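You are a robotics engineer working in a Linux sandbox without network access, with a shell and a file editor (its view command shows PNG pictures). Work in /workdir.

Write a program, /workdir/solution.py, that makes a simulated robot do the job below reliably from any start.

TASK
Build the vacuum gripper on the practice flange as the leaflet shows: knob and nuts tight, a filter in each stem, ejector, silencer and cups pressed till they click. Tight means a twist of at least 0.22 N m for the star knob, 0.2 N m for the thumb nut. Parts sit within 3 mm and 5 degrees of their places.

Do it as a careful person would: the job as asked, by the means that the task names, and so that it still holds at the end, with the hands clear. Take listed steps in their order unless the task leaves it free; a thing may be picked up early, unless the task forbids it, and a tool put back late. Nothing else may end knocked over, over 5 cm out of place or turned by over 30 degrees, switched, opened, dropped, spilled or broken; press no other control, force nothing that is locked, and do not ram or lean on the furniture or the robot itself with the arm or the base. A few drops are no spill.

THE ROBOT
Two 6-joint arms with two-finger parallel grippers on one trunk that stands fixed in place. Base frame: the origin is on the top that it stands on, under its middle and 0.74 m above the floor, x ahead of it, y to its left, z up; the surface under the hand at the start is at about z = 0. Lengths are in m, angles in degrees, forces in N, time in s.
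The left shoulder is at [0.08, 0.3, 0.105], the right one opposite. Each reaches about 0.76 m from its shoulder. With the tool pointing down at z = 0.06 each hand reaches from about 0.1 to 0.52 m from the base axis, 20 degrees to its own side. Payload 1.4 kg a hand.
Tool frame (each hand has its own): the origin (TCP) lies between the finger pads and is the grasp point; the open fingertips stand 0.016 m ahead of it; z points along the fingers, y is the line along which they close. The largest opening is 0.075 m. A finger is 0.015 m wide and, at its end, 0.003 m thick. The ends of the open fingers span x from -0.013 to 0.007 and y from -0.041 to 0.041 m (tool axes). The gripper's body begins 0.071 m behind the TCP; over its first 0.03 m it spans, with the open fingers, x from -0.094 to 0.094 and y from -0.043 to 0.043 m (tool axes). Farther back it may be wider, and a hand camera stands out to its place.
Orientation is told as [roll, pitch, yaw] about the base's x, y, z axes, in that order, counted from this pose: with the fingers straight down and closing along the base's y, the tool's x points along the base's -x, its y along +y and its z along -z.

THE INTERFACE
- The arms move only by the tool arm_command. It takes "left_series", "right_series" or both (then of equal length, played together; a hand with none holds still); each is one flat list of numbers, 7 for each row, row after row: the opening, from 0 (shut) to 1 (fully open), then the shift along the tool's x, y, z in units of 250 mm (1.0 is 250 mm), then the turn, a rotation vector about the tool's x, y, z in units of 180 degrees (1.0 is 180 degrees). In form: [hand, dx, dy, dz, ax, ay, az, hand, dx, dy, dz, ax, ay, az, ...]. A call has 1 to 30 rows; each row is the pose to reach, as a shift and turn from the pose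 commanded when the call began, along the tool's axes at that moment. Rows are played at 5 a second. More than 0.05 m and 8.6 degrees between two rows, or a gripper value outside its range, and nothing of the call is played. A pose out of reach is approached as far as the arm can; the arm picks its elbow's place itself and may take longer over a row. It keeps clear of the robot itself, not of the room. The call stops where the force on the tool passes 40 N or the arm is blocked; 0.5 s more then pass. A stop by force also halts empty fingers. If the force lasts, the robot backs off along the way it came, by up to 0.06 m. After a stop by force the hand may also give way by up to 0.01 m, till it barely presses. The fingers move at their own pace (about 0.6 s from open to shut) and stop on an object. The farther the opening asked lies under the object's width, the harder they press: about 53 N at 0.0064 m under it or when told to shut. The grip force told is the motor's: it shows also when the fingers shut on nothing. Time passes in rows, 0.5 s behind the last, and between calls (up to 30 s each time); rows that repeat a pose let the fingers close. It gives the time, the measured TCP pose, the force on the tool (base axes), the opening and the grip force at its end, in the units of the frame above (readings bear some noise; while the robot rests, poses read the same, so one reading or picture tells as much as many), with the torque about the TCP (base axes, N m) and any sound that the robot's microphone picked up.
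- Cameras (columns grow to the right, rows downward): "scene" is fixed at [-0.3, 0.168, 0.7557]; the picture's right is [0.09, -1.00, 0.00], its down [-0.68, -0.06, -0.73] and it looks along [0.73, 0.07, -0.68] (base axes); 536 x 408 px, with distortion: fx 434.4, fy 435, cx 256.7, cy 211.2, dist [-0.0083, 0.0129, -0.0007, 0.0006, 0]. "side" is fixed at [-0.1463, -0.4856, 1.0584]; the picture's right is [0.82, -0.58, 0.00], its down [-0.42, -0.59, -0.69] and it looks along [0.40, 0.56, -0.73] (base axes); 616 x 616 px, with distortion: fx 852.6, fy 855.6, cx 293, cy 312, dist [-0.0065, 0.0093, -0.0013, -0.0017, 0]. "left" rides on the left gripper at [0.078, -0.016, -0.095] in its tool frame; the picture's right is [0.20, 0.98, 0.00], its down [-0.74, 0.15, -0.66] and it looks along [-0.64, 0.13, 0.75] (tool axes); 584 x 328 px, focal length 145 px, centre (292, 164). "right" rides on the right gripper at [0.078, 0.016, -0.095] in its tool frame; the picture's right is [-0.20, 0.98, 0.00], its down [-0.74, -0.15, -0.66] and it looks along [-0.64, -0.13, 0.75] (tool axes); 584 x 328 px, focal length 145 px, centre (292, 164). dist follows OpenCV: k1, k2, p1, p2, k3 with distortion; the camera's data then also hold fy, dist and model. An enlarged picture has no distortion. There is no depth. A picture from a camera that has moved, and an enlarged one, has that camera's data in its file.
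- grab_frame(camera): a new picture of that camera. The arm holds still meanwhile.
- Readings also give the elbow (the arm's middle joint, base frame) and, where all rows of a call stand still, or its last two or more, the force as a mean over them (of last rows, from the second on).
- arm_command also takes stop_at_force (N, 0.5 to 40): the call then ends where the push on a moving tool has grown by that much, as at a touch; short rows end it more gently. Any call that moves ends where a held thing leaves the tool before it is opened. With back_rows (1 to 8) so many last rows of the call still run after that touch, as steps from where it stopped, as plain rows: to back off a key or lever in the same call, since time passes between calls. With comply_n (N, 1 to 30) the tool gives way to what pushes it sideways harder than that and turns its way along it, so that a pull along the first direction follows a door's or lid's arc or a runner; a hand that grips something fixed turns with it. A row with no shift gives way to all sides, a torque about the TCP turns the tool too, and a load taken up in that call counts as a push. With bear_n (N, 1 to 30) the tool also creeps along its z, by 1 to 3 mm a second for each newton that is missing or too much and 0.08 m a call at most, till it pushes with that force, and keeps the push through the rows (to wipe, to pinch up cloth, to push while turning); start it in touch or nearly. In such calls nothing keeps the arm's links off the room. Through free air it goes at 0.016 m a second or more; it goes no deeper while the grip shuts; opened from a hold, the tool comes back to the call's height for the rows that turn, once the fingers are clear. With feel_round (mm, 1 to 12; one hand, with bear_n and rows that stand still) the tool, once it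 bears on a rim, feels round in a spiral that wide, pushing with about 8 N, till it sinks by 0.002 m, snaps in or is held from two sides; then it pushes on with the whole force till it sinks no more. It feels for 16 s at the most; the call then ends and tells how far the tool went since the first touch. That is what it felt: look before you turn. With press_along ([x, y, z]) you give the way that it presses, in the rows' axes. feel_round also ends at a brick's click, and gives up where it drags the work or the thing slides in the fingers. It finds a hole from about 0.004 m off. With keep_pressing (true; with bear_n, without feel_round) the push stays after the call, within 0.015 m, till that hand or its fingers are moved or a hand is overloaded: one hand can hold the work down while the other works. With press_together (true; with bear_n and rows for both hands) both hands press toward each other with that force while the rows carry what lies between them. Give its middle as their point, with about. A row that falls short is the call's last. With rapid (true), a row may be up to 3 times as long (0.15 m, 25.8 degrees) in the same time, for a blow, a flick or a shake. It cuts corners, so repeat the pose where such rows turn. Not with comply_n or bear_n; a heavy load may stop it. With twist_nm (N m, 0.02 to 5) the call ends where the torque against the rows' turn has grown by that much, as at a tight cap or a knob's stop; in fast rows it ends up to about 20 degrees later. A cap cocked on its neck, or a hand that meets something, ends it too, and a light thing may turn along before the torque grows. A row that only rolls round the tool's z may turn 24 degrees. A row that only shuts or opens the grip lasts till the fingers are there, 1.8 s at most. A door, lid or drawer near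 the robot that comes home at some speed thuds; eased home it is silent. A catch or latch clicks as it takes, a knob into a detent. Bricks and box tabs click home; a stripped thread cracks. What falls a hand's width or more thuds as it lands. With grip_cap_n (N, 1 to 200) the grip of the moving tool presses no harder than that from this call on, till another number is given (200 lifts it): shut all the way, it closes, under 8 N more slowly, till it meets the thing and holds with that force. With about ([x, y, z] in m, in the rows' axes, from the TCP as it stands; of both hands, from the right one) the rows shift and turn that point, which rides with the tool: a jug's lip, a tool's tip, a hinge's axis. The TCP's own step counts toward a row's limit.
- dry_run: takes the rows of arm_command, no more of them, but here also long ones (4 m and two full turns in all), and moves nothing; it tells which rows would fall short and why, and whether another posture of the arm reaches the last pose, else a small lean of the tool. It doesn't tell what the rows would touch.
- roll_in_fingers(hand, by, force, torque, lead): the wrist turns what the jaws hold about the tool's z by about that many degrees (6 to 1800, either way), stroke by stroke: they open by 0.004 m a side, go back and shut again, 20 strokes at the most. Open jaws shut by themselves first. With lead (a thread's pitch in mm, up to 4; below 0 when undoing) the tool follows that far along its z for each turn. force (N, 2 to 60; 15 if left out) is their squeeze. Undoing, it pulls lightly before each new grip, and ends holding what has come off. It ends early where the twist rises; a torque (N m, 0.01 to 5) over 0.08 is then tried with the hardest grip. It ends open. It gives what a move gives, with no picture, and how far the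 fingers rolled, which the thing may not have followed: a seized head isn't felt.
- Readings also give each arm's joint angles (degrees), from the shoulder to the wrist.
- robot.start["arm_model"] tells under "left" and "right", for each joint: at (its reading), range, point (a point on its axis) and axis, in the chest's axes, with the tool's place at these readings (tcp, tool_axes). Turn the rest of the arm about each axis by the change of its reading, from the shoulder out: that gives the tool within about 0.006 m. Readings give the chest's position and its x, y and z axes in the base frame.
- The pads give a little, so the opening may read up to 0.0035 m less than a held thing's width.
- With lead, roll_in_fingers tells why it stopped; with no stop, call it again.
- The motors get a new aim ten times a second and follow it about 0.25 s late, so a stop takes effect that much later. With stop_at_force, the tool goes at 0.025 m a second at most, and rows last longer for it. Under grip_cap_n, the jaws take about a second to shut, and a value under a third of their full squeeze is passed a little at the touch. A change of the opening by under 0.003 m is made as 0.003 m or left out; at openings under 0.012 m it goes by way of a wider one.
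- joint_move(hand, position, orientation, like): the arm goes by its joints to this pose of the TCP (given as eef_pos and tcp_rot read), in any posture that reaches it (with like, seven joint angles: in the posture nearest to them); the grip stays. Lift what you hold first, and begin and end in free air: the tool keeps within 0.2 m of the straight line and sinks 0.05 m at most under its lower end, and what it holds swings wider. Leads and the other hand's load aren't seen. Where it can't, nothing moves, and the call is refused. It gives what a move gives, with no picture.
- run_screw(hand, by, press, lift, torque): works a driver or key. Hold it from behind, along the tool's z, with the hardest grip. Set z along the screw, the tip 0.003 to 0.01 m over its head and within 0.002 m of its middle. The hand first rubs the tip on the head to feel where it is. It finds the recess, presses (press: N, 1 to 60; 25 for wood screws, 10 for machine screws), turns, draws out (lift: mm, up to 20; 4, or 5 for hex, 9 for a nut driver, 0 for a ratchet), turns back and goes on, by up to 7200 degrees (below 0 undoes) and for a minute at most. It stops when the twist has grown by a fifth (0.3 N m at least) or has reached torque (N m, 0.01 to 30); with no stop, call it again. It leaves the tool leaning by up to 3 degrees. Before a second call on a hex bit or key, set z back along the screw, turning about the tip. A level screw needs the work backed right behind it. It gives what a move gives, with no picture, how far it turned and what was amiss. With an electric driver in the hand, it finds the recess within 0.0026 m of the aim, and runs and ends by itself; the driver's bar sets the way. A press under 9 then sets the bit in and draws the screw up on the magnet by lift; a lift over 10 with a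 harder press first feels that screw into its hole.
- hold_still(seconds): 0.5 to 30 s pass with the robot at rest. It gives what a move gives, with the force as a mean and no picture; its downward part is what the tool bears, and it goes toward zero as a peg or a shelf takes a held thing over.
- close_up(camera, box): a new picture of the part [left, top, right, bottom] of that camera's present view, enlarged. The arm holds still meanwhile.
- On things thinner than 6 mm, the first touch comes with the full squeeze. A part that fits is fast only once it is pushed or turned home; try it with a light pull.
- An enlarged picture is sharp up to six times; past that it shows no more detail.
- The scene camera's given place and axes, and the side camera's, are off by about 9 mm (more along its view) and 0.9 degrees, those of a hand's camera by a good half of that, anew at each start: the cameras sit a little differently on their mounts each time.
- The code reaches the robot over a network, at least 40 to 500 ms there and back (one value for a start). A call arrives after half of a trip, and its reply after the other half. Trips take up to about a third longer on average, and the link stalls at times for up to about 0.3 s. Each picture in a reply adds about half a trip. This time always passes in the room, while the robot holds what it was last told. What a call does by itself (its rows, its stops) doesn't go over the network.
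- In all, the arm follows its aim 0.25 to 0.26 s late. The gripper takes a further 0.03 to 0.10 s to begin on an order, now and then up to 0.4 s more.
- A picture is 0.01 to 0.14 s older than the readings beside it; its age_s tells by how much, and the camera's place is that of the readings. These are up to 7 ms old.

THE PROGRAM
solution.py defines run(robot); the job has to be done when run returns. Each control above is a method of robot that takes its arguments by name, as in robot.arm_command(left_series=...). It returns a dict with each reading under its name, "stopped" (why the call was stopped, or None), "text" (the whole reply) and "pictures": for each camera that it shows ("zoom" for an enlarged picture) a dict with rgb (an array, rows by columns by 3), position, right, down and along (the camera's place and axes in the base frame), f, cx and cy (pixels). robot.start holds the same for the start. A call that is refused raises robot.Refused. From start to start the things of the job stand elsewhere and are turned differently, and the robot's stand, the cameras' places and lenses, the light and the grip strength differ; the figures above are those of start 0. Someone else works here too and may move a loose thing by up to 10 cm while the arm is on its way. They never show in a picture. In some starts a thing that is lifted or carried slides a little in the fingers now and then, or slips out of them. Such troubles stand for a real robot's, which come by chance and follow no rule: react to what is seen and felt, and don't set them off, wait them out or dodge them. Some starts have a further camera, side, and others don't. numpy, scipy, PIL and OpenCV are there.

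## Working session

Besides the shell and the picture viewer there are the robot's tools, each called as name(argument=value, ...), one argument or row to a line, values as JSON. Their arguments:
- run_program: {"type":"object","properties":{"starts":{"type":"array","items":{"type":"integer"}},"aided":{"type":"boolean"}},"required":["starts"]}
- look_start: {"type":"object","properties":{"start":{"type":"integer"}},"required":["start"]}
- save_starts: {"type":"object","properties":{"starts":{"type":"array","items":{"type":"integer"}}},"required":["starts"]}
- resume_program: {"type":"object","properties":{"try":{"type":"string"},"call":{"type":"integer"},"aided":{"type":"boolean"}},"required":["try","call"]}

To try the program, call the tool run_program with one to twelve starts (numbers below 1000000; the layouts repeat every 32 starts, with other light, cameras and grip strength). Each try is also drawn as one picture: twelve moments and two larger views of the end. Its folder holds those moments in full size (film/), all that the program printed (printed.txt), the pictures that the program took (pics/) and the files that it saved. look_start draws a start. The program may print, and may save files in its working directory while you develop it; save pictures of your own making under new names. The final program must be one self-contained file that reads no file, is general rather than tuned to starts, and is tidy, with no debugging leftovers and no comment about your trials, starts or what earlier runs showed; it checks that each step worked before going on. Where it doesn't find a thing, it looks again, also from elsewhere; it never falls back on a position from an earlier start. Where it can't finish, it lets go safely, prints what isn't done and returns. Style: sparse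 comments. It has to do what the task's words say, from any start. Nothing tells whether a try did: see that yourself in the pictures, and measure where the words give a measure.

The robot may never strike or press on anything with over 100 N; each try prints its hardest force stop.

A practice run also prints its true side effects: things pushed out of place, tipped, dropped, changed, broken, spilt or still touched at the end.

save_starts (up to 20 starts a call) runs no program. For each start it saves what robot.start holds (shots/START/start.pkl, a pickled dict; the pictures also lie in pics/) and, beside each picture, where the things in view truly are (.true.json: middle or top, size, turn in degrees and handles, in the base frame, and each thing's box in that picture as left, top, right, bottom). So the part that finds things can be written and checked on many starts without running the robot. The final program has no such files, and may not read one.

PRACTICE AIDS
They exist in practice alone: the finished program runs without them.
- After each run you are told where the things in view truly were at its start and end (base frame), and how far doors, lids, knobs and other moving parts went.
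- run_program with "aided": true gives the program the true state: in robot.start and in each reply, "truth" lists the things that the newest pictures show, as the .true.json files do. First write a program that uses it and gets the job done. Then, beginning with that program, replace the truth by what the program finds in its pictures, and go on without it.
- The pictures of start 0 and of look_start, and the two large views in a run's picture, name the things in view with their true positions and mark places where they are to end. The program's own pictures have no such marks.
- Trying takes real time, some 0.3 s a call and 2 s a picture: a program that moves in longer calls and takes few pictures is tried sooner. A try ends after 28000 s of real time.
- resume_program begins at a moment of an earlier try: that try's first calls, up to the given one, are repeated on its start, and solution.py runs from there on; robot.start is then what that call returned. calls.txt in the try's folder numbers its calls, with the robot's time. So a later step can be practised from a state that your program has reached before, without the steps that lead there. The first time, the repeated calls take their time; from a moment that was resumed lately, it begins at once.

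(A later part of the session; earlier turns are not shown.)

run_program(
  starts=[108,109,110,111,112,113,114,115,116,117,118,119],
)

```text
start 108: the program ran to its end; ended at 1678 s after 911 calls; force stops 0; side effects: none; picture: runs/056_start108/film.png
truly, at the start (base frame, m): gripper frame middle [0.507, 0.44, 0.02], turned -131.0 degrees; cup stem middle [0.449, 0.118, 0.029], turned -130.0 degrees; filter middle [0.411, 0.15, 0.016], turned -130.0 degrees; cup stem middle [0.418, 0.081, 0.029], turned -130.0 degrees; filter middle [0.38, 0.114, 0.016], turned -130.0 degrees; cup stem middle [0.387, 0.045, 0.029], turned -130.0 degrees; filter middle [0.349, 0.077, 0.016], turned -130.0 degrees; cup stem middle [0.356, 0.008, 0.029], turned -130.0 degrees; filter middle [0.318, 0.04, 0.016], turned -130.0 degrees; keeper plate middle [0.667, 0.389, 0.016], turned -42.0 degrees; keeper plate middle [0.721, 0.341, 0.016], turned -42.0 degrees; star knob middle [0.248, 0.241, 0.008], turned -124.0 degrees; suction cup middle [0.32, 0.266, 0.018], turned -144.0 degrees; suction cup middle [0.249, 0.122, 0.018], turned -125.0 degrees; suction cup middle [0.205, 0.047, 0.018], turned -118.0 degrees; suction cup middle [0.058, 0.072, 0.018], turned -105.0 degrees
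truly, at the end (base frame, m): gripper frame middle [0.451, 0.259, 0.062], turned -135.0 degrees; cup stem middle [0.548, 0.285, 0.073], turned -107.0 degrees; filter middle [0.548, 0.285, 0.098], turned -108.0 degrees; cup stem middle [0.478, 0.356, 0.073], turned -91.0 degrees; filter middle [0.355, 0.234, 0.098], turned -112.0 degrees; cup stem middle [0.354, 0.234, 0.073], turned -104.0 degrees; filter middle [0.425, 0.163, 0.098], turned -113.0 degrees; cup stem middle [0.425, 0.163, 0.073], turned -105.0 degrees; filter middle [0.478, 0.356, 0.098], turned -76.0 degrees; keeper plate middle [0.39, 0.198, 0.066], turned -135.0 degrees; keeper plate middle [0.512, 0.32, 0.066], turned -135.0 degrees; star knob middle [0.451, 0.26, 0.066], turned -78.0 degrees; suction cup middle [0.425, 0.163, 0.107], turned -141.0 degrees; suction cup middle [0.548, 0.285, 0.107], turned -82.0 degrees; suction cup middle [0.478, 0.356, 0.107], turned -48.0 degrees; suction cup middle [0.354, 0.234, 0.107], turned 19.0 degrees
The gripper is built.
calls 911 real 1964 cpu 95

start 109: the program ran to its end; ended at 1651 s after 849 calls; force stops 0; side effects: none; picture: runs/056_start109/film.png
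truly, at the start (base frame, m): gripper frame middle [0.468, 0.456, 0.02], turned -109.0 degrees; cup stem middle [0.481, 0.084, 0.029], turned -130.0 degrees; filter middle [0.442, 0.116, 0.016], turned -130.0 degrees; cup stem middle [0.45, 0.047, 0.029], turned -130.0 degrees; filter middle [0.411, 0.079, 0.016], turned -130.0 degrees; cup stem middle [0.419, 0.011, 0.029], turned -130.0 degrees; filter middle [0.381, 0.043, 0.016], turned -130.0 degrees; cup stem middle [0.388, -0.026, 0.029], turned -130.0 degrees; filter middle [0.35, 0.006, 0.016], turned -130.0 degrees; keeper plate middle [0.727, 0.447, 0.016], turned -63.0 degrees; keeper plate middle [0.759, 0.382, 0.016], turned -63.0 degrees; star knob middle [0.28, 0.242, 0.008], turned -117.0 degrees; suction cup middle [0.372, 0.22, 0.018], turned -102.0 degrees; suction cup middle [0.31, 0.108, 0.018], turned -135.0 degrees; suction cup middle [0.151, 0.117, 0.018], turned -149.0 degrees; suction cup middle [0.251, 0.083, 0.018], turned -133.0 degrees
truly, at the end (base frame, m): gripper frame middle [0.45, 0.26, 0.062], turned -135.0 degrees; cup stem middle [0.354, 0.234, 0.073], turned -116.0 degrees; filter middle [0.354, 0.234, 0.098], turned -101.0 degrees; cup stem middle [0.547, 0.286, 0.073], turned -101.0 degrees; filter middle [0.547, 0.286, 0.098], turned -100.0 degrees; cup stem middle [0.424, 0.163, 0.073], turned -112.0 degrees; filter middle [0.477, 0.356, 0.098], turned -83.0 degrees; cup stem middle [0.476, 0.356, 0.073], turned -77.0 degrees; filter middle [0.424, 0.163, 0.098], turned -105.0 degrees; keeper plate middle [0.39, 0.198, 0.066], turned -135.0 degrees; keeper plate middle [0.512, 0.321, 0.066], turned -135.0 degrees; star knob middle [0.451, 0.26, 0.066], turned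 -47.0 degrees; suction cup middle [0.476, 0.356, 0.107], turned -65.0 degrees; suction cup middle [0.424, 0.163, 0.107], turned -119.0 degrees; suction cup middle [0.354, 0.234, 0.107], turned -68.0 degrees; suction cup middle [0.547, 0.286, 0.107], turned -85.0 degrees
frame: the cup was not where it had been
The gripper is built.
calls 849 real 1960 cpu 85

start 110: the program ran to its end; ended at 1787 s after 915 calls; force stops 0; side effects: none; picture: runs/056_start110/film.png
truly, at the start (base frame, m): gripper frame middle [0.585, 0.506, 0.02], turned -104.0 degrees; cup stem middle [0.468, 0.041, 0.029], turned -144.0 degrees; filter middle [0.439, 0.081, 0.016], turned -144.0 degrees; cup stem middle [0.429, 0.013, 0.029], turned -144.0 degrees; filter middle [0.4, 0.053, 0.016], turned -144.0 degrees; cup stem middle [0.39, -0.015, 0.029], turned -144.0 degrees; filter middle [0.361, 0.025, 0.016], turned -144.0 degrees; cup stem middle [0.351, -0.043, 0.029], turned -144.0 degrees; filter middle [0.322, -0.003, 0.016], turned -144.0 degrees; keeper plate middle [0.774, 0.337, 0.016], turned -41.0 degrees; keeper plate middle [0.829, 0.29, 0.016], turned -41.0 degrees; star knob middle [0.31, 0.22, 0.008], turned -131.0 degrees; suction cup middle [0.253, 0.175, 0.018], turned -119.0 degrees; suction cup middle [0.317, 0.137, 0.018], turned -137.0 degrees; suction cup middle [0.209, 0.07, 0.018], turned -162.0 degrees; suction cup middle [0.169, -0.035, 0.018], turned -126.0 degrees
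truly, at the end (base frame, m): gripper frame middle [0.451, 0.26, 0.062], turned -135.0 degrees; cup stem middle [0.425, 0.163, 0.073], turned -132.0 degrees; filter middle [0.425, 0.163, 0.098], turned -135.0 degrees; cup stem middle [0.354, 0.234, 0.073], turned -119.0 degrees; filter middle [0.478, 0.356, 0.098], turned -100.0 degrees; cup stem middle [0.548, 0.286, 0.073], turned -105.0 degrees; filter middle [0.354, 0.234, 0.098], turned -115.0 degrees; cup stem middle [0.477, 0.356, 0.073], turned -90.0 degrees; filter middle [0.548, 0.286, 0.098], turned -104.0 degrees; keeper plate middle [0.513, 0.321, 0.066], turned -135.0 degrees; keeper plate middle [0.39, 0.198, 0.066], turned -135.0 degrees; star knob middle [0.451, 0.26, 0.066], turned -95.0 degrees; suction cup middle [0.477, 0.356, 0.107], turned -78.0 degrees; suction cup middle [0.354, 0.234, 0.107], turned -102.0 degrees; suction cup middle [0.425, 0.163, 0.107], turned -125.0 degrees; suction cup middle [0.548, 0.286, 0.107], turned -52.0 degrees
The gripper is built.
calls 915 real 2033 cpu 84

start 111: the program ran to its end; ended at 1717 s after 871 calls; force stops 0; side effects: none; picture: runs/056_start111/film.png
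truly, at the start (base frame, m): gripper frame middle [0.554, 0.4, 0.02], turned -137.0 degrees; cup stem middle [0.489, 0.1, 0.029], turned -140.0 degrees; filter middle [0.457, 0.138, 0.016], turned -140.0 degrees; cup stem middle [0.453, 0.069, 0.029], turned -140.0 degrees; filter middle [0.42, 0.107, 0.016], turned -140.0 degrees; cup stem middle [0.416, 0.037, 0.029], turned -140.0 degrees; filter middle [0.384, 0.075, 0.016], turned -140.0 degrees; cup stem middle [0.38, 0.006, 0.029], turned -140.0 degrees; filter middle [0.347, 0.044, 0.016], turned -140.0 degrees; keeper plate middle [0.738, 0.387, 0.016], turned -30.0 degrees; keeper plate middle [0.8, 0.351, 0.016], turned -30.0 degrees; star knob middle [0.288, 0.249, 0.008], turned -114.0 degrees; suction cup middle [0.372, 0.216, 0.018], turned -146.0 degrees; suction cup middle [0.255, 0.194, 0.018], turned -134.0 degrees; suction cup middle [0.247, -0.037, 0.018], turned -145.0 degrees; suction cup middle [0.155, -0.009, 0.018], turned -170.0 degrees
truly, at the end (base frame, m): gripper frame middle [0.45, 0.26, 0.062], turned -135.0 degrees; cup stem middle [0.476, 0.357, 0.073], turned -107.0 degrees; filter middle [0.547, 0.286, 0.098], turned -120.0 degrees; cup stem middle [0.424, 0.163, 0.073], turned -129.0 degrees; filter middle [0.353, 0.234, 0.098], turned -94.0 degrees; cup stem middle [0.353, 0.234, 0.073], turned -115.0 degrees; filter middle [0.476, 0.356, 0.098], turned -97.0 degrees; cup stem middle [0.547, 0.286, 0.073], turned -99.0 degrees; filter middle [0.424, 0.163, 0.098], turned -118.0 degrees; keeper plate middle [0.512, 0.321, 0.066], turned -135.0 degrees; keeper plate middle [0.389, 0.199, 0.066], turned -135.0 degrees; star knob middle [0.451, 0.26, 0.066], turned -44.0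 degrees; suction cup middle [0.353, 0.234, 0.107], turned -158.0 degrees; suction cup middle [0.476, 0.357, 0.107], turned -98.0 degrees; suction cup middle [0.547, 0.286, 0.107], turned -85.0 degrees; suction cup middle [0.424, 0.163, 0.107], turned -117.0 degrees
The gripper is built.
calls 871 real 1969 cpu 90

start 112: the program ran to its end; ended at 1354 s after 832 calls; force stops 0; side effects: none; picture: runs/056_start112/film.png
truly, at the start (base frame, m): gripper frame middle [0.508, 0.43, 0.02], turned -171.0 degrees; cup stem middle [0.46, 0.075, 0.029], turned -137.0 degrees; filter middle [0.425, 0.112, 0.016], turned -137.0 degrees; cup stem middle [0.425, 0.042, 0.029], turned -137.0 degrees; filter middle [0.39, 0.079, 0.016], turned -137.0 degrees; cup stem middle [0.39, 0.01, 0.029], turned -137.0 degrees; filter middle [0.355, 0.046, 0.016], turned -137.0 degrees; cup stem middle [0.355, -0.023, 0.029], turned -137.0 degrees; filter middle [0.32, 0.013, 0.016], turned -137.0 degrees; keeper plate middle [0.758, 0.405, 0.016], turned -43.0 degrees; keeper plate middle [0.81, 0.356, 0.016], turned -43.0 degrees; star knob middle [0.214, 0.29, 0.008], turned -135.0 degrees; suction cup middle [0.313, 0.2, 0.018], turned -132.0 degrees; suction cup middle [0.278, 0.129, 0.018], turned -134.0 degrees; suction cup middle [0.207, 0.06, 0.018], turned -156.0 degrees; suction cup middle [0.072, 0.061, 0.018], turned -100.0 degrees
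truly, at the end (base frame, m): gripper frame middle [0.451, 0.26, 0.062], turned -135.0 degrees; cup stem middle [0.424, 0.163, 0.073], turned -128.0 degrees; filter middle [0.354, 0.234, 0.098], turned -92.0 degrees; cup stem middle [0.354, 0.234, 0.073], turned -114.0 degrees; filter middle [0.478, 0.357, 0.098], turned -95.0 degrees; cup stem middle [0.478, 0.357, 0.073], turned -88.0 degrees; filter middle [0.425, 0.163, 0.098], turned -117.0 degrees; cup stem middle [0.548, 0.286, 0.073], turned -91.0 degrees; filter middle [0.549, 0.286, 0.098], turned -90.0 degrees; keeper plate middle [0.514, 0.321, 0.066], turned -135.0 degrees; keeper plate middle [0.388, 0.198, 0.066], turned -135.0 degrees; star knob middle [0.451, 0.26, 0.066], turned -126.0 degrees; suction cup middle [0.354, 0.234, 0.107], turned -19.0 degrees; suction cup middle [0.548, 0.286, 0.107], turned -98.0 degrees; suction cup middle [0.478, 0.357, 0.107], turned -90.0 degrees; suction cup middle [0.424, 0.163, 0.107], turned 12.0 degrees
The gripper is built.
calls 832 real 1680 cpu 84

start 113: the program ran to its end; ended at 892 s after 496 calls; force stops 1, the hardest at 40 N; side effects: none; picture: runs/056_start113/film.png
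truly, at the start (base frame, m): gripper frame middle [0.524, 0.526, 0.02], turned -119.0 degrees; cup stem middle [0.459, 0.086, 0.029], turned -134.0 degrees; filter middle [0.423, 0.121, 0.016], turned -134.0 degrees; cup stem middle [0.426, 0.052, 0.029], turned -134.0 degrees; filter middle [0.39, 0.086, 0.016], turned -134.0 degrees; cup stem middle [0.393, 0.017, 0.029], turned -134.0 degrees; filter middle [0.357, 0.052, 0.016], turned -134.0 degrees; cup stem middle [0.36, -0.018, 0.029], turned -134.0 degrees; filter middle [0.324, 0.017, 0.016], turned -134.0 degrees; keeper plate middle [0.695, 0.389, 0.016], turned -78.0 degrees; keeper plate middle [0.71, 0.319, 0.016], turned -78.0 degrees; star knob middle [0.304, 0.22, 0.008], turned -113.0 degrees; suction cup middle [0.367, 0.188, 0.018], turned -101.0 degrees; suction cup middle [0.32, 0.13, 0.018], turned -120.0 degrees; suction cup middle [0.239, 0.101, 0.018], turned -153.0 degrees; suction cup middle [0.15, -0.05, 0.018], turned -168.0 degrees
truly, at the end (base frame, m): gripper frame middle [0.451, 0.26, 0.062], turned -135.0 degrees; cup stem middle [0.548, 0.285, 0.073], turned -107.0 degrees; filter middle [0.436, 0.028, 0.016], turned -127.0 degrees; cup stem middle [0.432, -0.019, 0.025], turned -157.0 degrees; filter middle [0.409, -0.013, 0.017], turned -142.0 degrees; cup stem middle [0.418, -0.078, 0.029], turned -119.0 degrees; filter middle [0.379, -0.053, 0.017], turned -125.0 degrees; cup stem middle [0.477, 0.356, 0.073], turned -78.0 degrees; filter middle [0.349, -0.087, 0.016], turned -128.0 degrees; keeper plate middle [0.694, 0.389, 0.016], turned -79.0 degrees; keeper plate middle [0.321, 0.386, 0.004], turned -72.0 degrees; star knob middle [0.451, 0.26, 0.066], turned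 -65.0 degrees; suction cup middle [0.155, 0.051, 0.018], turned -150.0 degrees; suction cup middle [0.32, 0.13, 0.018], turned -120.0 degrees; suction cup middle [0.239, 0.101, 0.018], turned -153.0 degrees; suction cup middle [0.15, -0.05, 0.018], turned -168.0 degrees
frame: the keeper has shifted
stem: the stem does not go in
stem: the stem was not where it had been
stem: the stem was not where it had been
stem: the stem was not where it had been
stem: no stem can be brought to its place
stem: no stem can be brought to its place
stem: no stem can be brought to its place
stem: no stem can be brought to its place
Giving up: the stem could not be fitted. Not fitted: stem, stem, keeper, keeper, nut, nut, silencer, ejector, filter, filter, filter, filter, cup, cup, cup, cup.
calls 496 real 1263 cpu 188

start 114: the program ran to its end; ended at 1570 s after 909 calls; force stops 0; side effects: none; picture: runs/056_start114/film.png
truly, at the start (base frame, m): gripper frame middle [0.606, 0.508, 0.02], turned -111.0 degrees; cup stem middle [0.439, 0.097, 0.029], turned -116.0 degrees; filter middle [0.394, 0.119, 0.016], turned -116.0 degrees; cup stem middle [0.417, 0.054, 0.029], turned -116.0 degrees; filter middle [0.372, 0.076, 0.016], turned -116.0 degrees; cup stem middle [0.396, 0.011, 0.029], turned -116.0 degrees; filter middle [0.351, 0.033, 0.016], turned -116.0 degrees; cup stem middle [0.375, -0.032, 0.029], turned -116.0 degrees; filter middle [0.33, -0.01, 0.016], turned -116.0 degrees; keeper plate middle [0.751, 0.401, 0.016], turned -40.0 degrees; keeper plate middle [0.806, 0.355, 0.016], turned -40.0 degrees; star knob middle [0.336, 0.323, 0.008], turned -161.0 degrees; suction cup middle [0.312, 0.228, 0.018], turned -99.0 degrees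; suction cup middle [0.299, 0.127, 0.018], turned -151.0 degrees; suction cup middle [0.152, 0.117, 0.018], turned -107.0 degrees; suction cup middle [0.11, 0.035, 0.018], turned -106.0 degrees
truly, at the end (base frame, m): gripper frame middle [0.451, 0.26, 0.062], turned -135.0 degrees; cup stem middle [0.354, 0.234, 0.073], turned -86.0 degrees; filter middle [0.355, 0.234, 0.098], turned -132.0 degrees; cup stem middle [0.425, 0.163, 0.073], turned -102.0 degrees; filter middle [0.478, 0.357, 0.098], turned -73.0 degrees; cup stem middle [0.549, 0.286, 0.073], turned -77.0 degrees; filter middle [0.425, 0.163, 0.098], turned -95.0 degrees; cup stem middle [0.478, 0.356, 0.073], turned -64.0 degrees; keeper plate middle [0.389, 0.198, 0.066], turned -135.0 degrees; keeper plate middle [0.514, 0.321, 0.066], turned -135.0 degrees; star knob middle [0.451, 0.26, 0.066], turned -139.0 degrees; suction cup middle [0.478, 0.356, 0.107], turned -72.0 degrees; suction cup middle [0.548, 0.286, 0.107], turned -116.0 degrees; suction cup middle [0.425, 0.163, 0.107], turned -94.0 degrees; suction cup middle [0.354, 0.234, 0.107], turned 35.0 degrees; thumb nut middle [0.39, 0.199, 0.078], turned -109.0 degrees
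frame: the arm stopped (stopped in row 13 (left hand): the held thing left the tool; the commanded pose is now the measured one)
knob: the fingers missed the knob
knob: the knob was not where it had been
The gripper is built.
calls 909 real 1843 cpu 95

start 115: the program ran to its end; ended at 1475 s after 858 calls; force stops 0; side effects: none; picture: runs/056_start115/film.png
truly, at the start (base frame, m): gripper frame middle [0.466, 0.459, 0.02], turned -137.0 degrees; cup stem middle [0.427, 0.021, 0.029], turned -142.0 degrees; filter middle [0.397, 0.061, 0.016], turned -142.0 degrees; cup stem middle [0.39, -0.008, 0.029], turned -142.0 degrees; filter middle [0.359, 0.031, 0.016], turned -142.0 degrees; cup stem middle [0.352, -0.038, 0.029], turned -142.0 degrees; filter middle [0.321, 0.002, 0.016], turned -142.0 degrees; cup stem middle [0.314, -0.067, 0.029], turned -142.0 degrees; filter middle [0.283, -0.028, 0.016], turned -142.0 degrees; keeper plate middle [0.661, 0.355, 0.016], turned -59.0 degrees; keeper plate middle [0.698, 0.293, 0.016], turned -59.0 degrees; star knob middle [0.288, 0.236, 0.008], turned -102.0 degrees; suction cup middle [0.375, 0.203, 0.018], turned -157.0 degrees; suction cup middle [0.212, 0.144, 0.018], turned -119.0 degrees; suction cup middle [0.233, 0.026, 0.018], turned -129.0 degrees; suction cup middle [0.183, -0.016, 0.018], turned -112.0 degrees
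truly, at the end (base frame, m): gripper frame middle [0.451, 0.26, 0.062], turned -135.0 degrees; cup stem middle [0.355, 0.234, 0.073], turned -118.0 degrees; filter middle [0.425, 0.162, 0.098], turned -127.0 degrees; cup stem middle [0.478, 0.357, 0.073], turned -91.0 degrees; filter middle [0.548, 0.286, 0.098], turned -103.0 degrees; cup stem middle [0.425, 0.163, 0.073], turned -115.0 degrees; filter middle [0.478, 0.357, 0.098], turned -86.0 degrees; cup stem middle [0.548, 0.286, 0.073], turned -87.0 degrees; filter middle [0.355, 0.233, 0.098], turned -98.0 degrees; keeper plate middle [0.513, 0.321, 0.066], turned -135.0 degrees; keeper plate middle [0.391, 0.198, 0.066], turned -135.0 degrees; star knob middle [0.451, 0.26, 0.066], turned -41.0 degrees; suction cup middle [0.548, 0.286, 0.107], turned -139.0 degrees; suction cup middle [0.355, 0.233, 0.107], turned -71.0 degrees; suction cup middle [0.478, 0.357, 0.107], turned -66.0 degrees; suction cup middle [0.425, 0.163, 0.107], turned -65.0 degrees
The gripper is built.
calls 858 real 1785 cpu 79

start 116: the program ran to its end; ended at 1412 s after 864 calls; force stops 0; side effects: none; picture: runs/056_start116/film.png
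truly, at the start (base frame, m): gripper frame middle [0.522, 0.531, 0.02], turned -134.0 degrees; cup stem middle [0.449, 0.026, 0.029], turned -149.0 degrees; filter middle [0.423, 0.069, 0.016], turned -149.0 degrees; cup stem middle [0.408, 0.001, 0.029], turned -149.0 degrees; filter middle [0.382, 0.044, 0.016], turned -149.0 degrees; cup stem middle [0.368, -0.024, 0.029], turned -149.0 degrees; filter middle [0.341, 0.019, 0.016], turned -149.0 degrees; cup stem middle [0.327, -0.049, 0.029], turned -149.0 degrees; filter middle [0.3, -0.006, 0.016], turned -149.0 degrees; keeper plate middle [0.664, 0.394, 0.016], turned -21.0 degrees; keeper plate middle [0.731, 0.368, 0.016], turned -21.0 degrees; star knob middle [0.27, 0.311, 0.008], turned -112.0 degrees; suction cup middle [0.29, 0.193, 0.018], turned -127.0 degrees; suction cup middle [0.239, 0.149, 0.018], turned -138.0 degrees; suction cup middle [0.199, 0.046, 0.018], turned -117.0 degrees; suction cup middle [0.11, -0.001, 0.018], turned -125.0 degrees
truly, at the end (base frame, m): gripper frame middle [0.451, 0.26, 0.062], turned -135.0 degrees; cup stem middle [0.425, 0.163, 0.073], turned -125.0 degrees; filter middle [0.549, 0.286, 0.098], turned -118.0 degrees; cup stem middle [0.355, 0.234, 0.073], turned -120.0 degrees; cup stem middle [0.478, 0.357, 0.073], turned -93.0 degrees; cup stem middle [0.548, 0.286, 0.073], turned -98.0 degrees; filter middle [0.355, 0.234, 0.098], turned -110.0 degrees; keeper plate middle [0.389, 0.198, 0.066], turned -135.0 degrees; keeper plate middle [0.513, 0.322, 0.066], turned -135.0 degrees; star knob middle [0.451, 0.26, 0.066], turned -92.0 degrees; suction cup middle [0.425, 0.163, 0.107], turned -108.0 degrees; suction cup middle [0.478, 0.357,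 0.107], turned -91.0 degrees; suction cup middle [0.548, 0.286, 0.107], turned -58.0 degrees; suction cup middle [0.355, 0.234, 0.107], turned 32.0 degrees; thumb nut middle [0.39, 0.198, 0.078], turned -49.0 degrees; thumb nut middle [0.513, 0.321, 0.078], turned -81.0 degrees
frame: the arm stopped (stopped in row 8 (left hand): the held thing left the tool; the commanded pose is now the measured one)
The gripper is built.
calls 864 real 1792 cpu 92

start 117: the program ran to its end; ended at 1373 s after 846 calls; force stops 0; side effects: none; picture: runs/056_start117/film.png
truly, at the start (base frame, m): gripper frame middle [0.526, 0.516, 0.02], turned -127.0 degrees; cup stem middle [0.48, 0.147, 0.029], turned -117.0 degrees; filter middle [0.436, 0.17, 0.016], turned -117.0 degrees; cup stem middle [0.458, 0.104, 0.029], turned -117.0 degrees; filter middle [0.414, 0.127, 0.016], turned -117.0 degrees; cup stem middle [0.436, 0.062, 0.029], turned -117.0 degrees; filter middle [0.392, 0.084, 0.016], turned -117.0 degrees; cup stem middle [0.414, 0.019, 0.029], turned -117.0 degrees; filter middle [0.37, 0.042, 0.016], turned -117.0 degrees; keeper plate middle [0.627, 0.423, 0.016], turned -35.0 degrees; keeper plate middle [0.686, 0.382, 0.016], turned -35.0 degrees; star knob middle [0.317, 0.374, 0.008], turned -133.0 degrees; suction cup middle [0.314, 0.236, 0.018], turned -101.0 degrees; suction cup middle [0.268, 0.163, 0.018], turned -120.0 degrees; suction cup middle [0.24, 0.084, 0.018], turned -140.0 degrees; suction cup middle [0.29, -0.066, 0.018], turned -107.0 degrees
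truly, at the end (base frame, m): gripper frame middle [0.487, 0.295, 0.062], turned -135.0 degrees; cup stem middle [0.461, 0.198, 0.073], turned -112.0 degrees; filter middle [0.39, 0.269, 0.098], turned -163.0 degrees; cup stem middle [0.513, 0.392, 0.073], turned -79.0 degrees; filter middle [0.461, 0.198, 0.098], turned -106.0 degrees; cup stem middle [0.39, 0.269, 0.073], turned -90.0 degrees; filter middle [0.513, 0.392, 0.098], turned -71.0 degrees; cup stem middle [0.584, 0.321, 0.073], turned -75.0 degrees; filter middle [0.584, 0.321, 0.098], turned -75.0 degrees; keeper plate middle [0.549, 0.357, 0.066], turned -135.0 degrees; keeper plate middle [0.425, 0.234, 0.066], turned -135.0 degrees; star knob middle [0.486, 0.295, 0.066], turned -116.0 degrees; suction cup middle [0.39, 0.269, 0.107], turned -63.0 degrees; suction cup middle [0.513, 0.392, 0.107], turned -74.0 degrees; suction cup middle [0.584, 0.321, 0.107], turned -88.0 degrees; suction cup middle [0.461, 0.198, 0.107], turned -61.0 degrees
The gripper is built.
calls 846 real 1703 cpu 83

start 118: the program ran to its end; ended at 1635 s after 883 calls; force stops 0; side effects: none; picture: runs/056_start118/film.png
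truly, at the start (base frame, m): gripper frame middle [0.584, 0.441, 0.02], turned -143.0 degrees; cup stem middle [0.459, 0.022, 0.029], turned -136.0 degrees; filter middle [0.425, 0.058, 0.016], turned -136.0 degrees; cup stem middle [0.425, -0.011, 0.029], turned -136.0 degrees; filter middle [0.39, 0.025, 0.016], turned -136.0 degrees; cup stem middle [0.391, -0.044, 0.029], turned -136.0 degrees; filter middle [0.356, -0.009, 0.016], turned -136.0 degrees; cup stem middle [0.356, -0.078, 0.029], turned -136.0 degrees; filter middle [0.321, -0.042, 0.016], turned -136.0 degrees; keeper plate middle [0.774, 0.38, 0.016], turned -51.0 degrees; keeper plate middle [0.82, 0.324, 0.016], turned -51.0 degrees; star knob middle [0.245, 0.252, 0.008], turned -165.0 degrees; suction cup middle [0.348, 0.253, 0.018], turned -133.0 degrees; suction cup middle [0.259, 0.102, 0.018], turned -122.0 degrees; suction cup middle [0.145, 0.121, 0.018], turned -110.0 degrees; suction cup middle [0.085, 0.021, 0.018], turned -135.0 degrees
truly, at the end (base frame, m): gripper frame middle [0.451, 0.26, 0.062], turned -135.0 degrees; cup stem middle [0.354, 0.234, 0.073], turned -114.0 degrees; filter middle [0.548, 0.285, 0.098], turned -104.0 degrees; cup stem middle [0.478, 0.356, 0.073], turned -88.0 degrees; filter middle [0.425, 0.162, 0.098], turned -118.0 degrees; cup stem middle [0.548, 0.286, 0.073], turned -91.0 degrees; filter middle [0.478, 0.357, 0.098], turned -82.0 degrees; cup stem middle [0.425, 0.163, 0.073], turned -104.0 degrees; filter middle [0.354, 0.233, 0.098], turned -96.0 degrees; keeper plate middle [0.389, 0.198, 0.066], turned -135.0 degrees; keeper plate middle [0.513, 0.321, 0.066], turned -135.0 degrees; star knob middle [0.451, 0.26, 0.066],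 turned -118.0 degrees; suction cup middle [0.548, 0.286, 0.107], turned -125.0 degrees; suction cup middle [0.478, 0.356, 0.107], turned -68.0 degrees; suction cup middle [0.425, 0.163, 0.107], turned -19.0 degrees; suction cup middle [0.354, 0.234, 0.107], turned 29.0 degrees
cup: the arm stopped (row 3 (row 3: the arm would meet the robot's body; short by 0.008 m and 0.0 degrees))
cup: the arm stopped (row 1 (row 1: the arm would meet the robot's body; short by 0.007 m and 0.0 degrees))
The gripper is built.
calls 883 real 1888 cpu 92

start 119: the program ran to its end; ended at 1623 s after 960 calls; force stops 0; side effects: none; picture: runs/056_start119/film.png
truly, at the start (base frame, m): gripper frame middle [0.607, 0.541, 0.02], turned -110.0 degrees; cup stem middle [0.439, 0.074, 0.029], turned -125.0 degrees; filter middle [0.398, 0.103, 0.016], turned -125.0 degrees; cup stem middle [0.412, 0.035, 0.029], turned -125.0 degrees; filter middle [0.371, 0.063, 0.016], turned -125.0 degrees; cup stem middle [0.385, -0.005, 0.029], turned -125.0 degrees; filter middle [0.344, 0.024, 0.016], turned -125.0 degrees; cup stem middle [0.357, -0.044, 0.029], turned -125.0 degrees; filter middle [0.316, -0.016, 0.016], turned -125.0 degrees; keeper plate middle [0.702, 0.388, 0.016], turned -40.0 degrees; keeper plate middle [0.758, 0.342, 0.016], turned -40.0 degrees; star knob middle [0.376, 0.303, 0.008], turned -139.0 degrees; suction cup middle [0.479, 0.157, 0.018], turned -144.0 degrees; suction cup middle [0.312, 0.215, 0.018], turned -150.0 degrees; suction cup middle [0.281, 0.136, 0.018], turned -125.0 degrees; suction cup middle [0.147, 0.015, 0.018], turned -151.0 degrees
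truly, at the end (base frame, m): gripper frame middle [0.487, 0.295, 0.062], turned -135.0 degrees; cup stem middle [0.39, 0.269, 0.073], turned -99.0 degrees; filter middle [0.461, 0.199, 0.098], turned -109.0 degrees; cup stem middle [0.584, 0.321, 0.073], turned -86.0 degrees; filter middle [0.513, 0.392, 0.098], turned -74.0 degrees; cup stem middle [0.461, 0.199, 0.073], turned -94.0 degrees; filter middle [0.39, 0.27, 0.098], turned -86.0 degrees; cup stem middle [0.513, 0.392, 0.073], turned -64.0 degrees; filter middle [0.584, 0.321, 0.098], turned -71.0 degrees; keeper plate middle [0.425, 0.234, 0.066], turned -135.0 degrees; keeper plate middle [0.549, 0.356, 0.066], turned -135.0 degrees; star knob middle [0.486, 0.295, 0.066], turned -91.0 degrees; suction cup middle [0.513, 0.392, 0.107], turned -114.0 degrees; suction cup middle [0.39, 0.269, 0.107], turned -136.0 degrees; suction cup middle [0.461, 0.199, 0.107], turned -102.0 degrees; suction cup middle [0.584, 0.321, 0.107], turned -74.0 degrees
The gripper is built.
calls 960 real 1899 cpu 87
```

```bash
cd /workdir; cp solution.py old/solution_056.py; ls runs | tail -15; wc -l src/*.py; grep -v "candidate\|route\|   look\|stroke \|guess\|patch\|loosened\|  at " runs/056_start113/notes.txt | cut -c1-220 | head -150
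```

```text
053_start101
054_start101
055_start3
056_start108
056_start109
056_start110
056_start111
056_start112
056_start113
056_start114
056_start115
056_start116
056_start117
056_start118
056_start119
   275 src/arm.py
    58 src/d.py
    92 src/dbg.py
   233 src/find.py
   306 src/job.py
   166 src/kin.py
    28 src/m.py
   252 src/plan.py
    14 src/r.py
   165 src/room.py
   166 src/shapes.py
   323 src/skills.py
   277 src/vision.py
   213 src/world.py
    15 src/x.py
    12 src/y.py
    16 src/z.py
  2611 total
[9 8] leaflet left 0.54 [ 72. 284.   0.] [ 0.   0.  -2.5]
[10 8] found frame left [530.9 526.    0. ] [   0.     0.  -120.4]
[11 8] found tray left [373.9  34.3  -0.1] [  -0.1   -0.  -134.3]
[12 8] found keeper left [697.9 388.4  13.3] [ -0.2  -0.2 101.4]
[13 8] found keeper left [710.9 317.1  14.7] [ -0.    0.6 101.5]
[14 8] found cup left [366.1 189.7   0.1] [-0. -0.  0.]
[15 8] leaflet side 0.22 [ 78. 286.   0.] [ 0.  0. -1.]
[16 8] found cup side [153.  -50.6  -0. ] [-0. -0.  0.]
[17 8] found cup side [322.9 131.   -0. ] [-0. -0.  0.]
[18 8] found cup side [241.4 101.   -0. ] [-0. -0.  0.]
[19 8] found knob side [306.  221.5   0. ] [-0.  0. -0.]
[20 8] found nut side [119.5 132.9   0. ] [ 0. -0. -0.]
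[21 8] found nut side [203.2 226.4   0. ] [ 0. -0. -0.]
[21 8] ===== frame 0 real 38 cpu 4
[21 8] drag [711.5 320.3  14.6] [ -0.1   0.6 102.1] -> [643.5 313.1   0. ] [ 0.   0.  94.4] [ 0. 34. 60.] 18
[31 31]   drawn [642.84 309.2   10.45] [640.9  309.06  10.9 ] [-2.7  0.1  1.1]
[32 33]   drawn [622.84 308.89   3.45] [623.88 309.05   5.48] [-0.9  0.1 -0.6]
[33 34]   drawn [602.84 308.57   0.5 ] [611.18 308.08   5.29] [ 2.3 -0.2  1.7]
[34 36]   drawn [582.84 308.25   0.5 ] [593.09 308.04   5.74] [1.6 0.2 1.2]
[38 41] leaflet left 0.33 [ 72. 290.   0.] [0. 0. 0.]
[41 41] leaflet side 0.19 [ 78. 286.   0.] [ 0.   0.  -0.5]
[42 41] found keeper side [626.6 310.5  15.9] [ -3.   -0.8 101.5]
[42 41] set aside keeper [626.6 310.5  15.9] [ -3.   -0.8 101.5] -> [324.3 387.9  -0. ] [  0.    0.  108.4] 0.20
[44 46] TROUBLE the keeper has shifted
[47 49] set aside keeper [641.  313.5   9.2] [ -3.2  -0.4 101.5] -> [324.  387.7  -0. ] [  0.    0.  108.4] 0.17
[52 54] take keeper [ 0.22 -0.31 -0.6 ] [-0.4 -1.  -0.3]
[53 55] took keeper 0.0328 [ 1.4 -0.  16.8] [-147.2   -0.    90. ]
[56 58] lifted [ 0.4  0.1 15. ] [-150.8   -0.3   90. ] [-0.1  0.6 -0.6]
[63 67] set aside cup [368.6 188.2   0.1] [-0.1 -0.   0. ] -> [155.9  47.6   0. ] [  0.    0.  -69.2] 0.15
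[68 74] take cup [-0.64  0.38 -0.08] [0.2 0.7 1.2]
[69 76] took cup 0.0356 [ 1.9  0.  24.7] [-174.6  -14.6  159.4]
[72 79] lifted [ 1.1 -0.2 25.8] [-174.2  -15.3  159.3] [-0.4  0.7 -0.5]
[84 103] take frame [ 0.33 -0.69  2.26] [-2.7 -0.7 -0.8]
[85 105] took frame 0.0479 [ 3.8 -0.  18. ] [-180.    28.1   -0. ]
[88 108] lifted [ 3.4  0.2 18.2] [-179.8   27.9   -0. ] [ 0.4 -0.6 -3.4]
[105 133] inspect frame 0.95 [0.2 0.2 0.9] [0.4 0.2 0. ]
[105 133] ===== knob 1 real 229 cpu 20
[113 147] take knob [-0.76  0.15 -0.02] [ 0.  -0.1  0. ]
[114 148] took knob 0.0346 [ 2.9 -0.  20.5] [ 176.6  -15.6 -167.5]
[117 151] lifted [ 3.2  0.2 20.7] [ 176.4  -15.7 -167.5] [ 1.2 -1.   0.4]
[173 303] STOP None stopped in row 26 (left hand): the torque grew by the amount asked; the commanded pose is now the measured one
[185 317] tight [0.2  0.23 0.3  0.51 0.43 0.54 0.59]
[189 320] inspect knob 0.80 [ 0.1 -0.5 -0.2] [  -0.1    0.2 -142.9]
[189 320] ===== stem 2 real 462 cpu 25
[196 334] take stem [-0.82 -0.29  0.64] [0.  0.3 0.1]
[197 335] took stem 0.0205 [ 8.2 -0.  32.4] [158.9   5.7 -75.5]
[200 338] lifted [ 8.4  0.  32.2] [158.5   6.1 -75.6] [ 0.2  0.6 -1.1]
[215 360] inspect stem 0.85 [0.3 0.4 0.5] [ 0.1 -0.1 27.8]
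[215 360] ===== stem 3 real 513 cpu 27
[221 370] take stem [-0.35  0.05  0.44] [1.  0.6 0.2]
[222 371] took stem 0.0209 [ 5.6 -0.  32.5] [164.1  -0.8 -92.8]
[225 374] lifted [ 6.   0.2 32.5] [163.5  -0.8 -92.8] [ 1.4 -1.   0.5]
[241 401] inspect stem 0.85 [0.1 0.1 0.2] [ 0.3 -0.  55.6]
[241 401] ===== stem 4 real 567 cpu 29
[249 417] take stem [-1.34  0.09 -2.25] [ 0.7 -0.8  0.1]
[250 418] took stem 0.0205 [ 7.9 -0.  34.9] [164.1   2.7 -80.8]
[253 421] lifted [ 8.1  0.  34.5] [164.    2.9 -80.8] [-1.1  0.2  0.1]
[352 608] TROUBLE the stem does not go in
[355 612] STOP None stopped in row 5 (left hand): the force on the tool passed its limit at 40 N (the readings are from after the stop); the commanded pose is now the measured one
[361 617] leaflet left 0.34 [ 98. 270.   0.] [0.  0.  0.5]
[375 623] found stray stem [399.2 102.4  27. ] [179.9  84.6  91.7]
[375 623] TROUBLE the stem was not where it had been
[384 633] leaflet left 0.40 [ 74. 288.   0.] [ 0.   0.  -0.5]
[385 633] gone stem [399.2 102.4  27. ] [179.9  84.6  91.7]
[386 633] found tray left [390.1  -7.8  -0.1] [  -0.    -0.  -132.8]
[392 638] found stray stem [423.5  70.   27.4] [-180.    85.4   91.1]
[392 638] TROUBLE the stem was not where it had been
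[401 647] leaflet left 0.42 [ 80. 308.   0.] [0. 0. 4.]
[402 647] gone stem [423.5  70.   27.4] [-180.    85.4   91.1]
[403 647] found tray left [407.2 -73.4   0. ] [  -0.    -0.  -130.2]
[409 651] found stray stem [438.8 -13.3  27.6] [-180.    85.2  107.1]
[409 651] TROUBLE the stem was not where it had been
[423 689] TROUBLE no stem can be brought to its place
[446 748] TROUBLE no stem can be brought to its place
[469 808] TROUBLE no stem can be brought to its place
[492 871] TROUBLE no stem can be brought to its place
```

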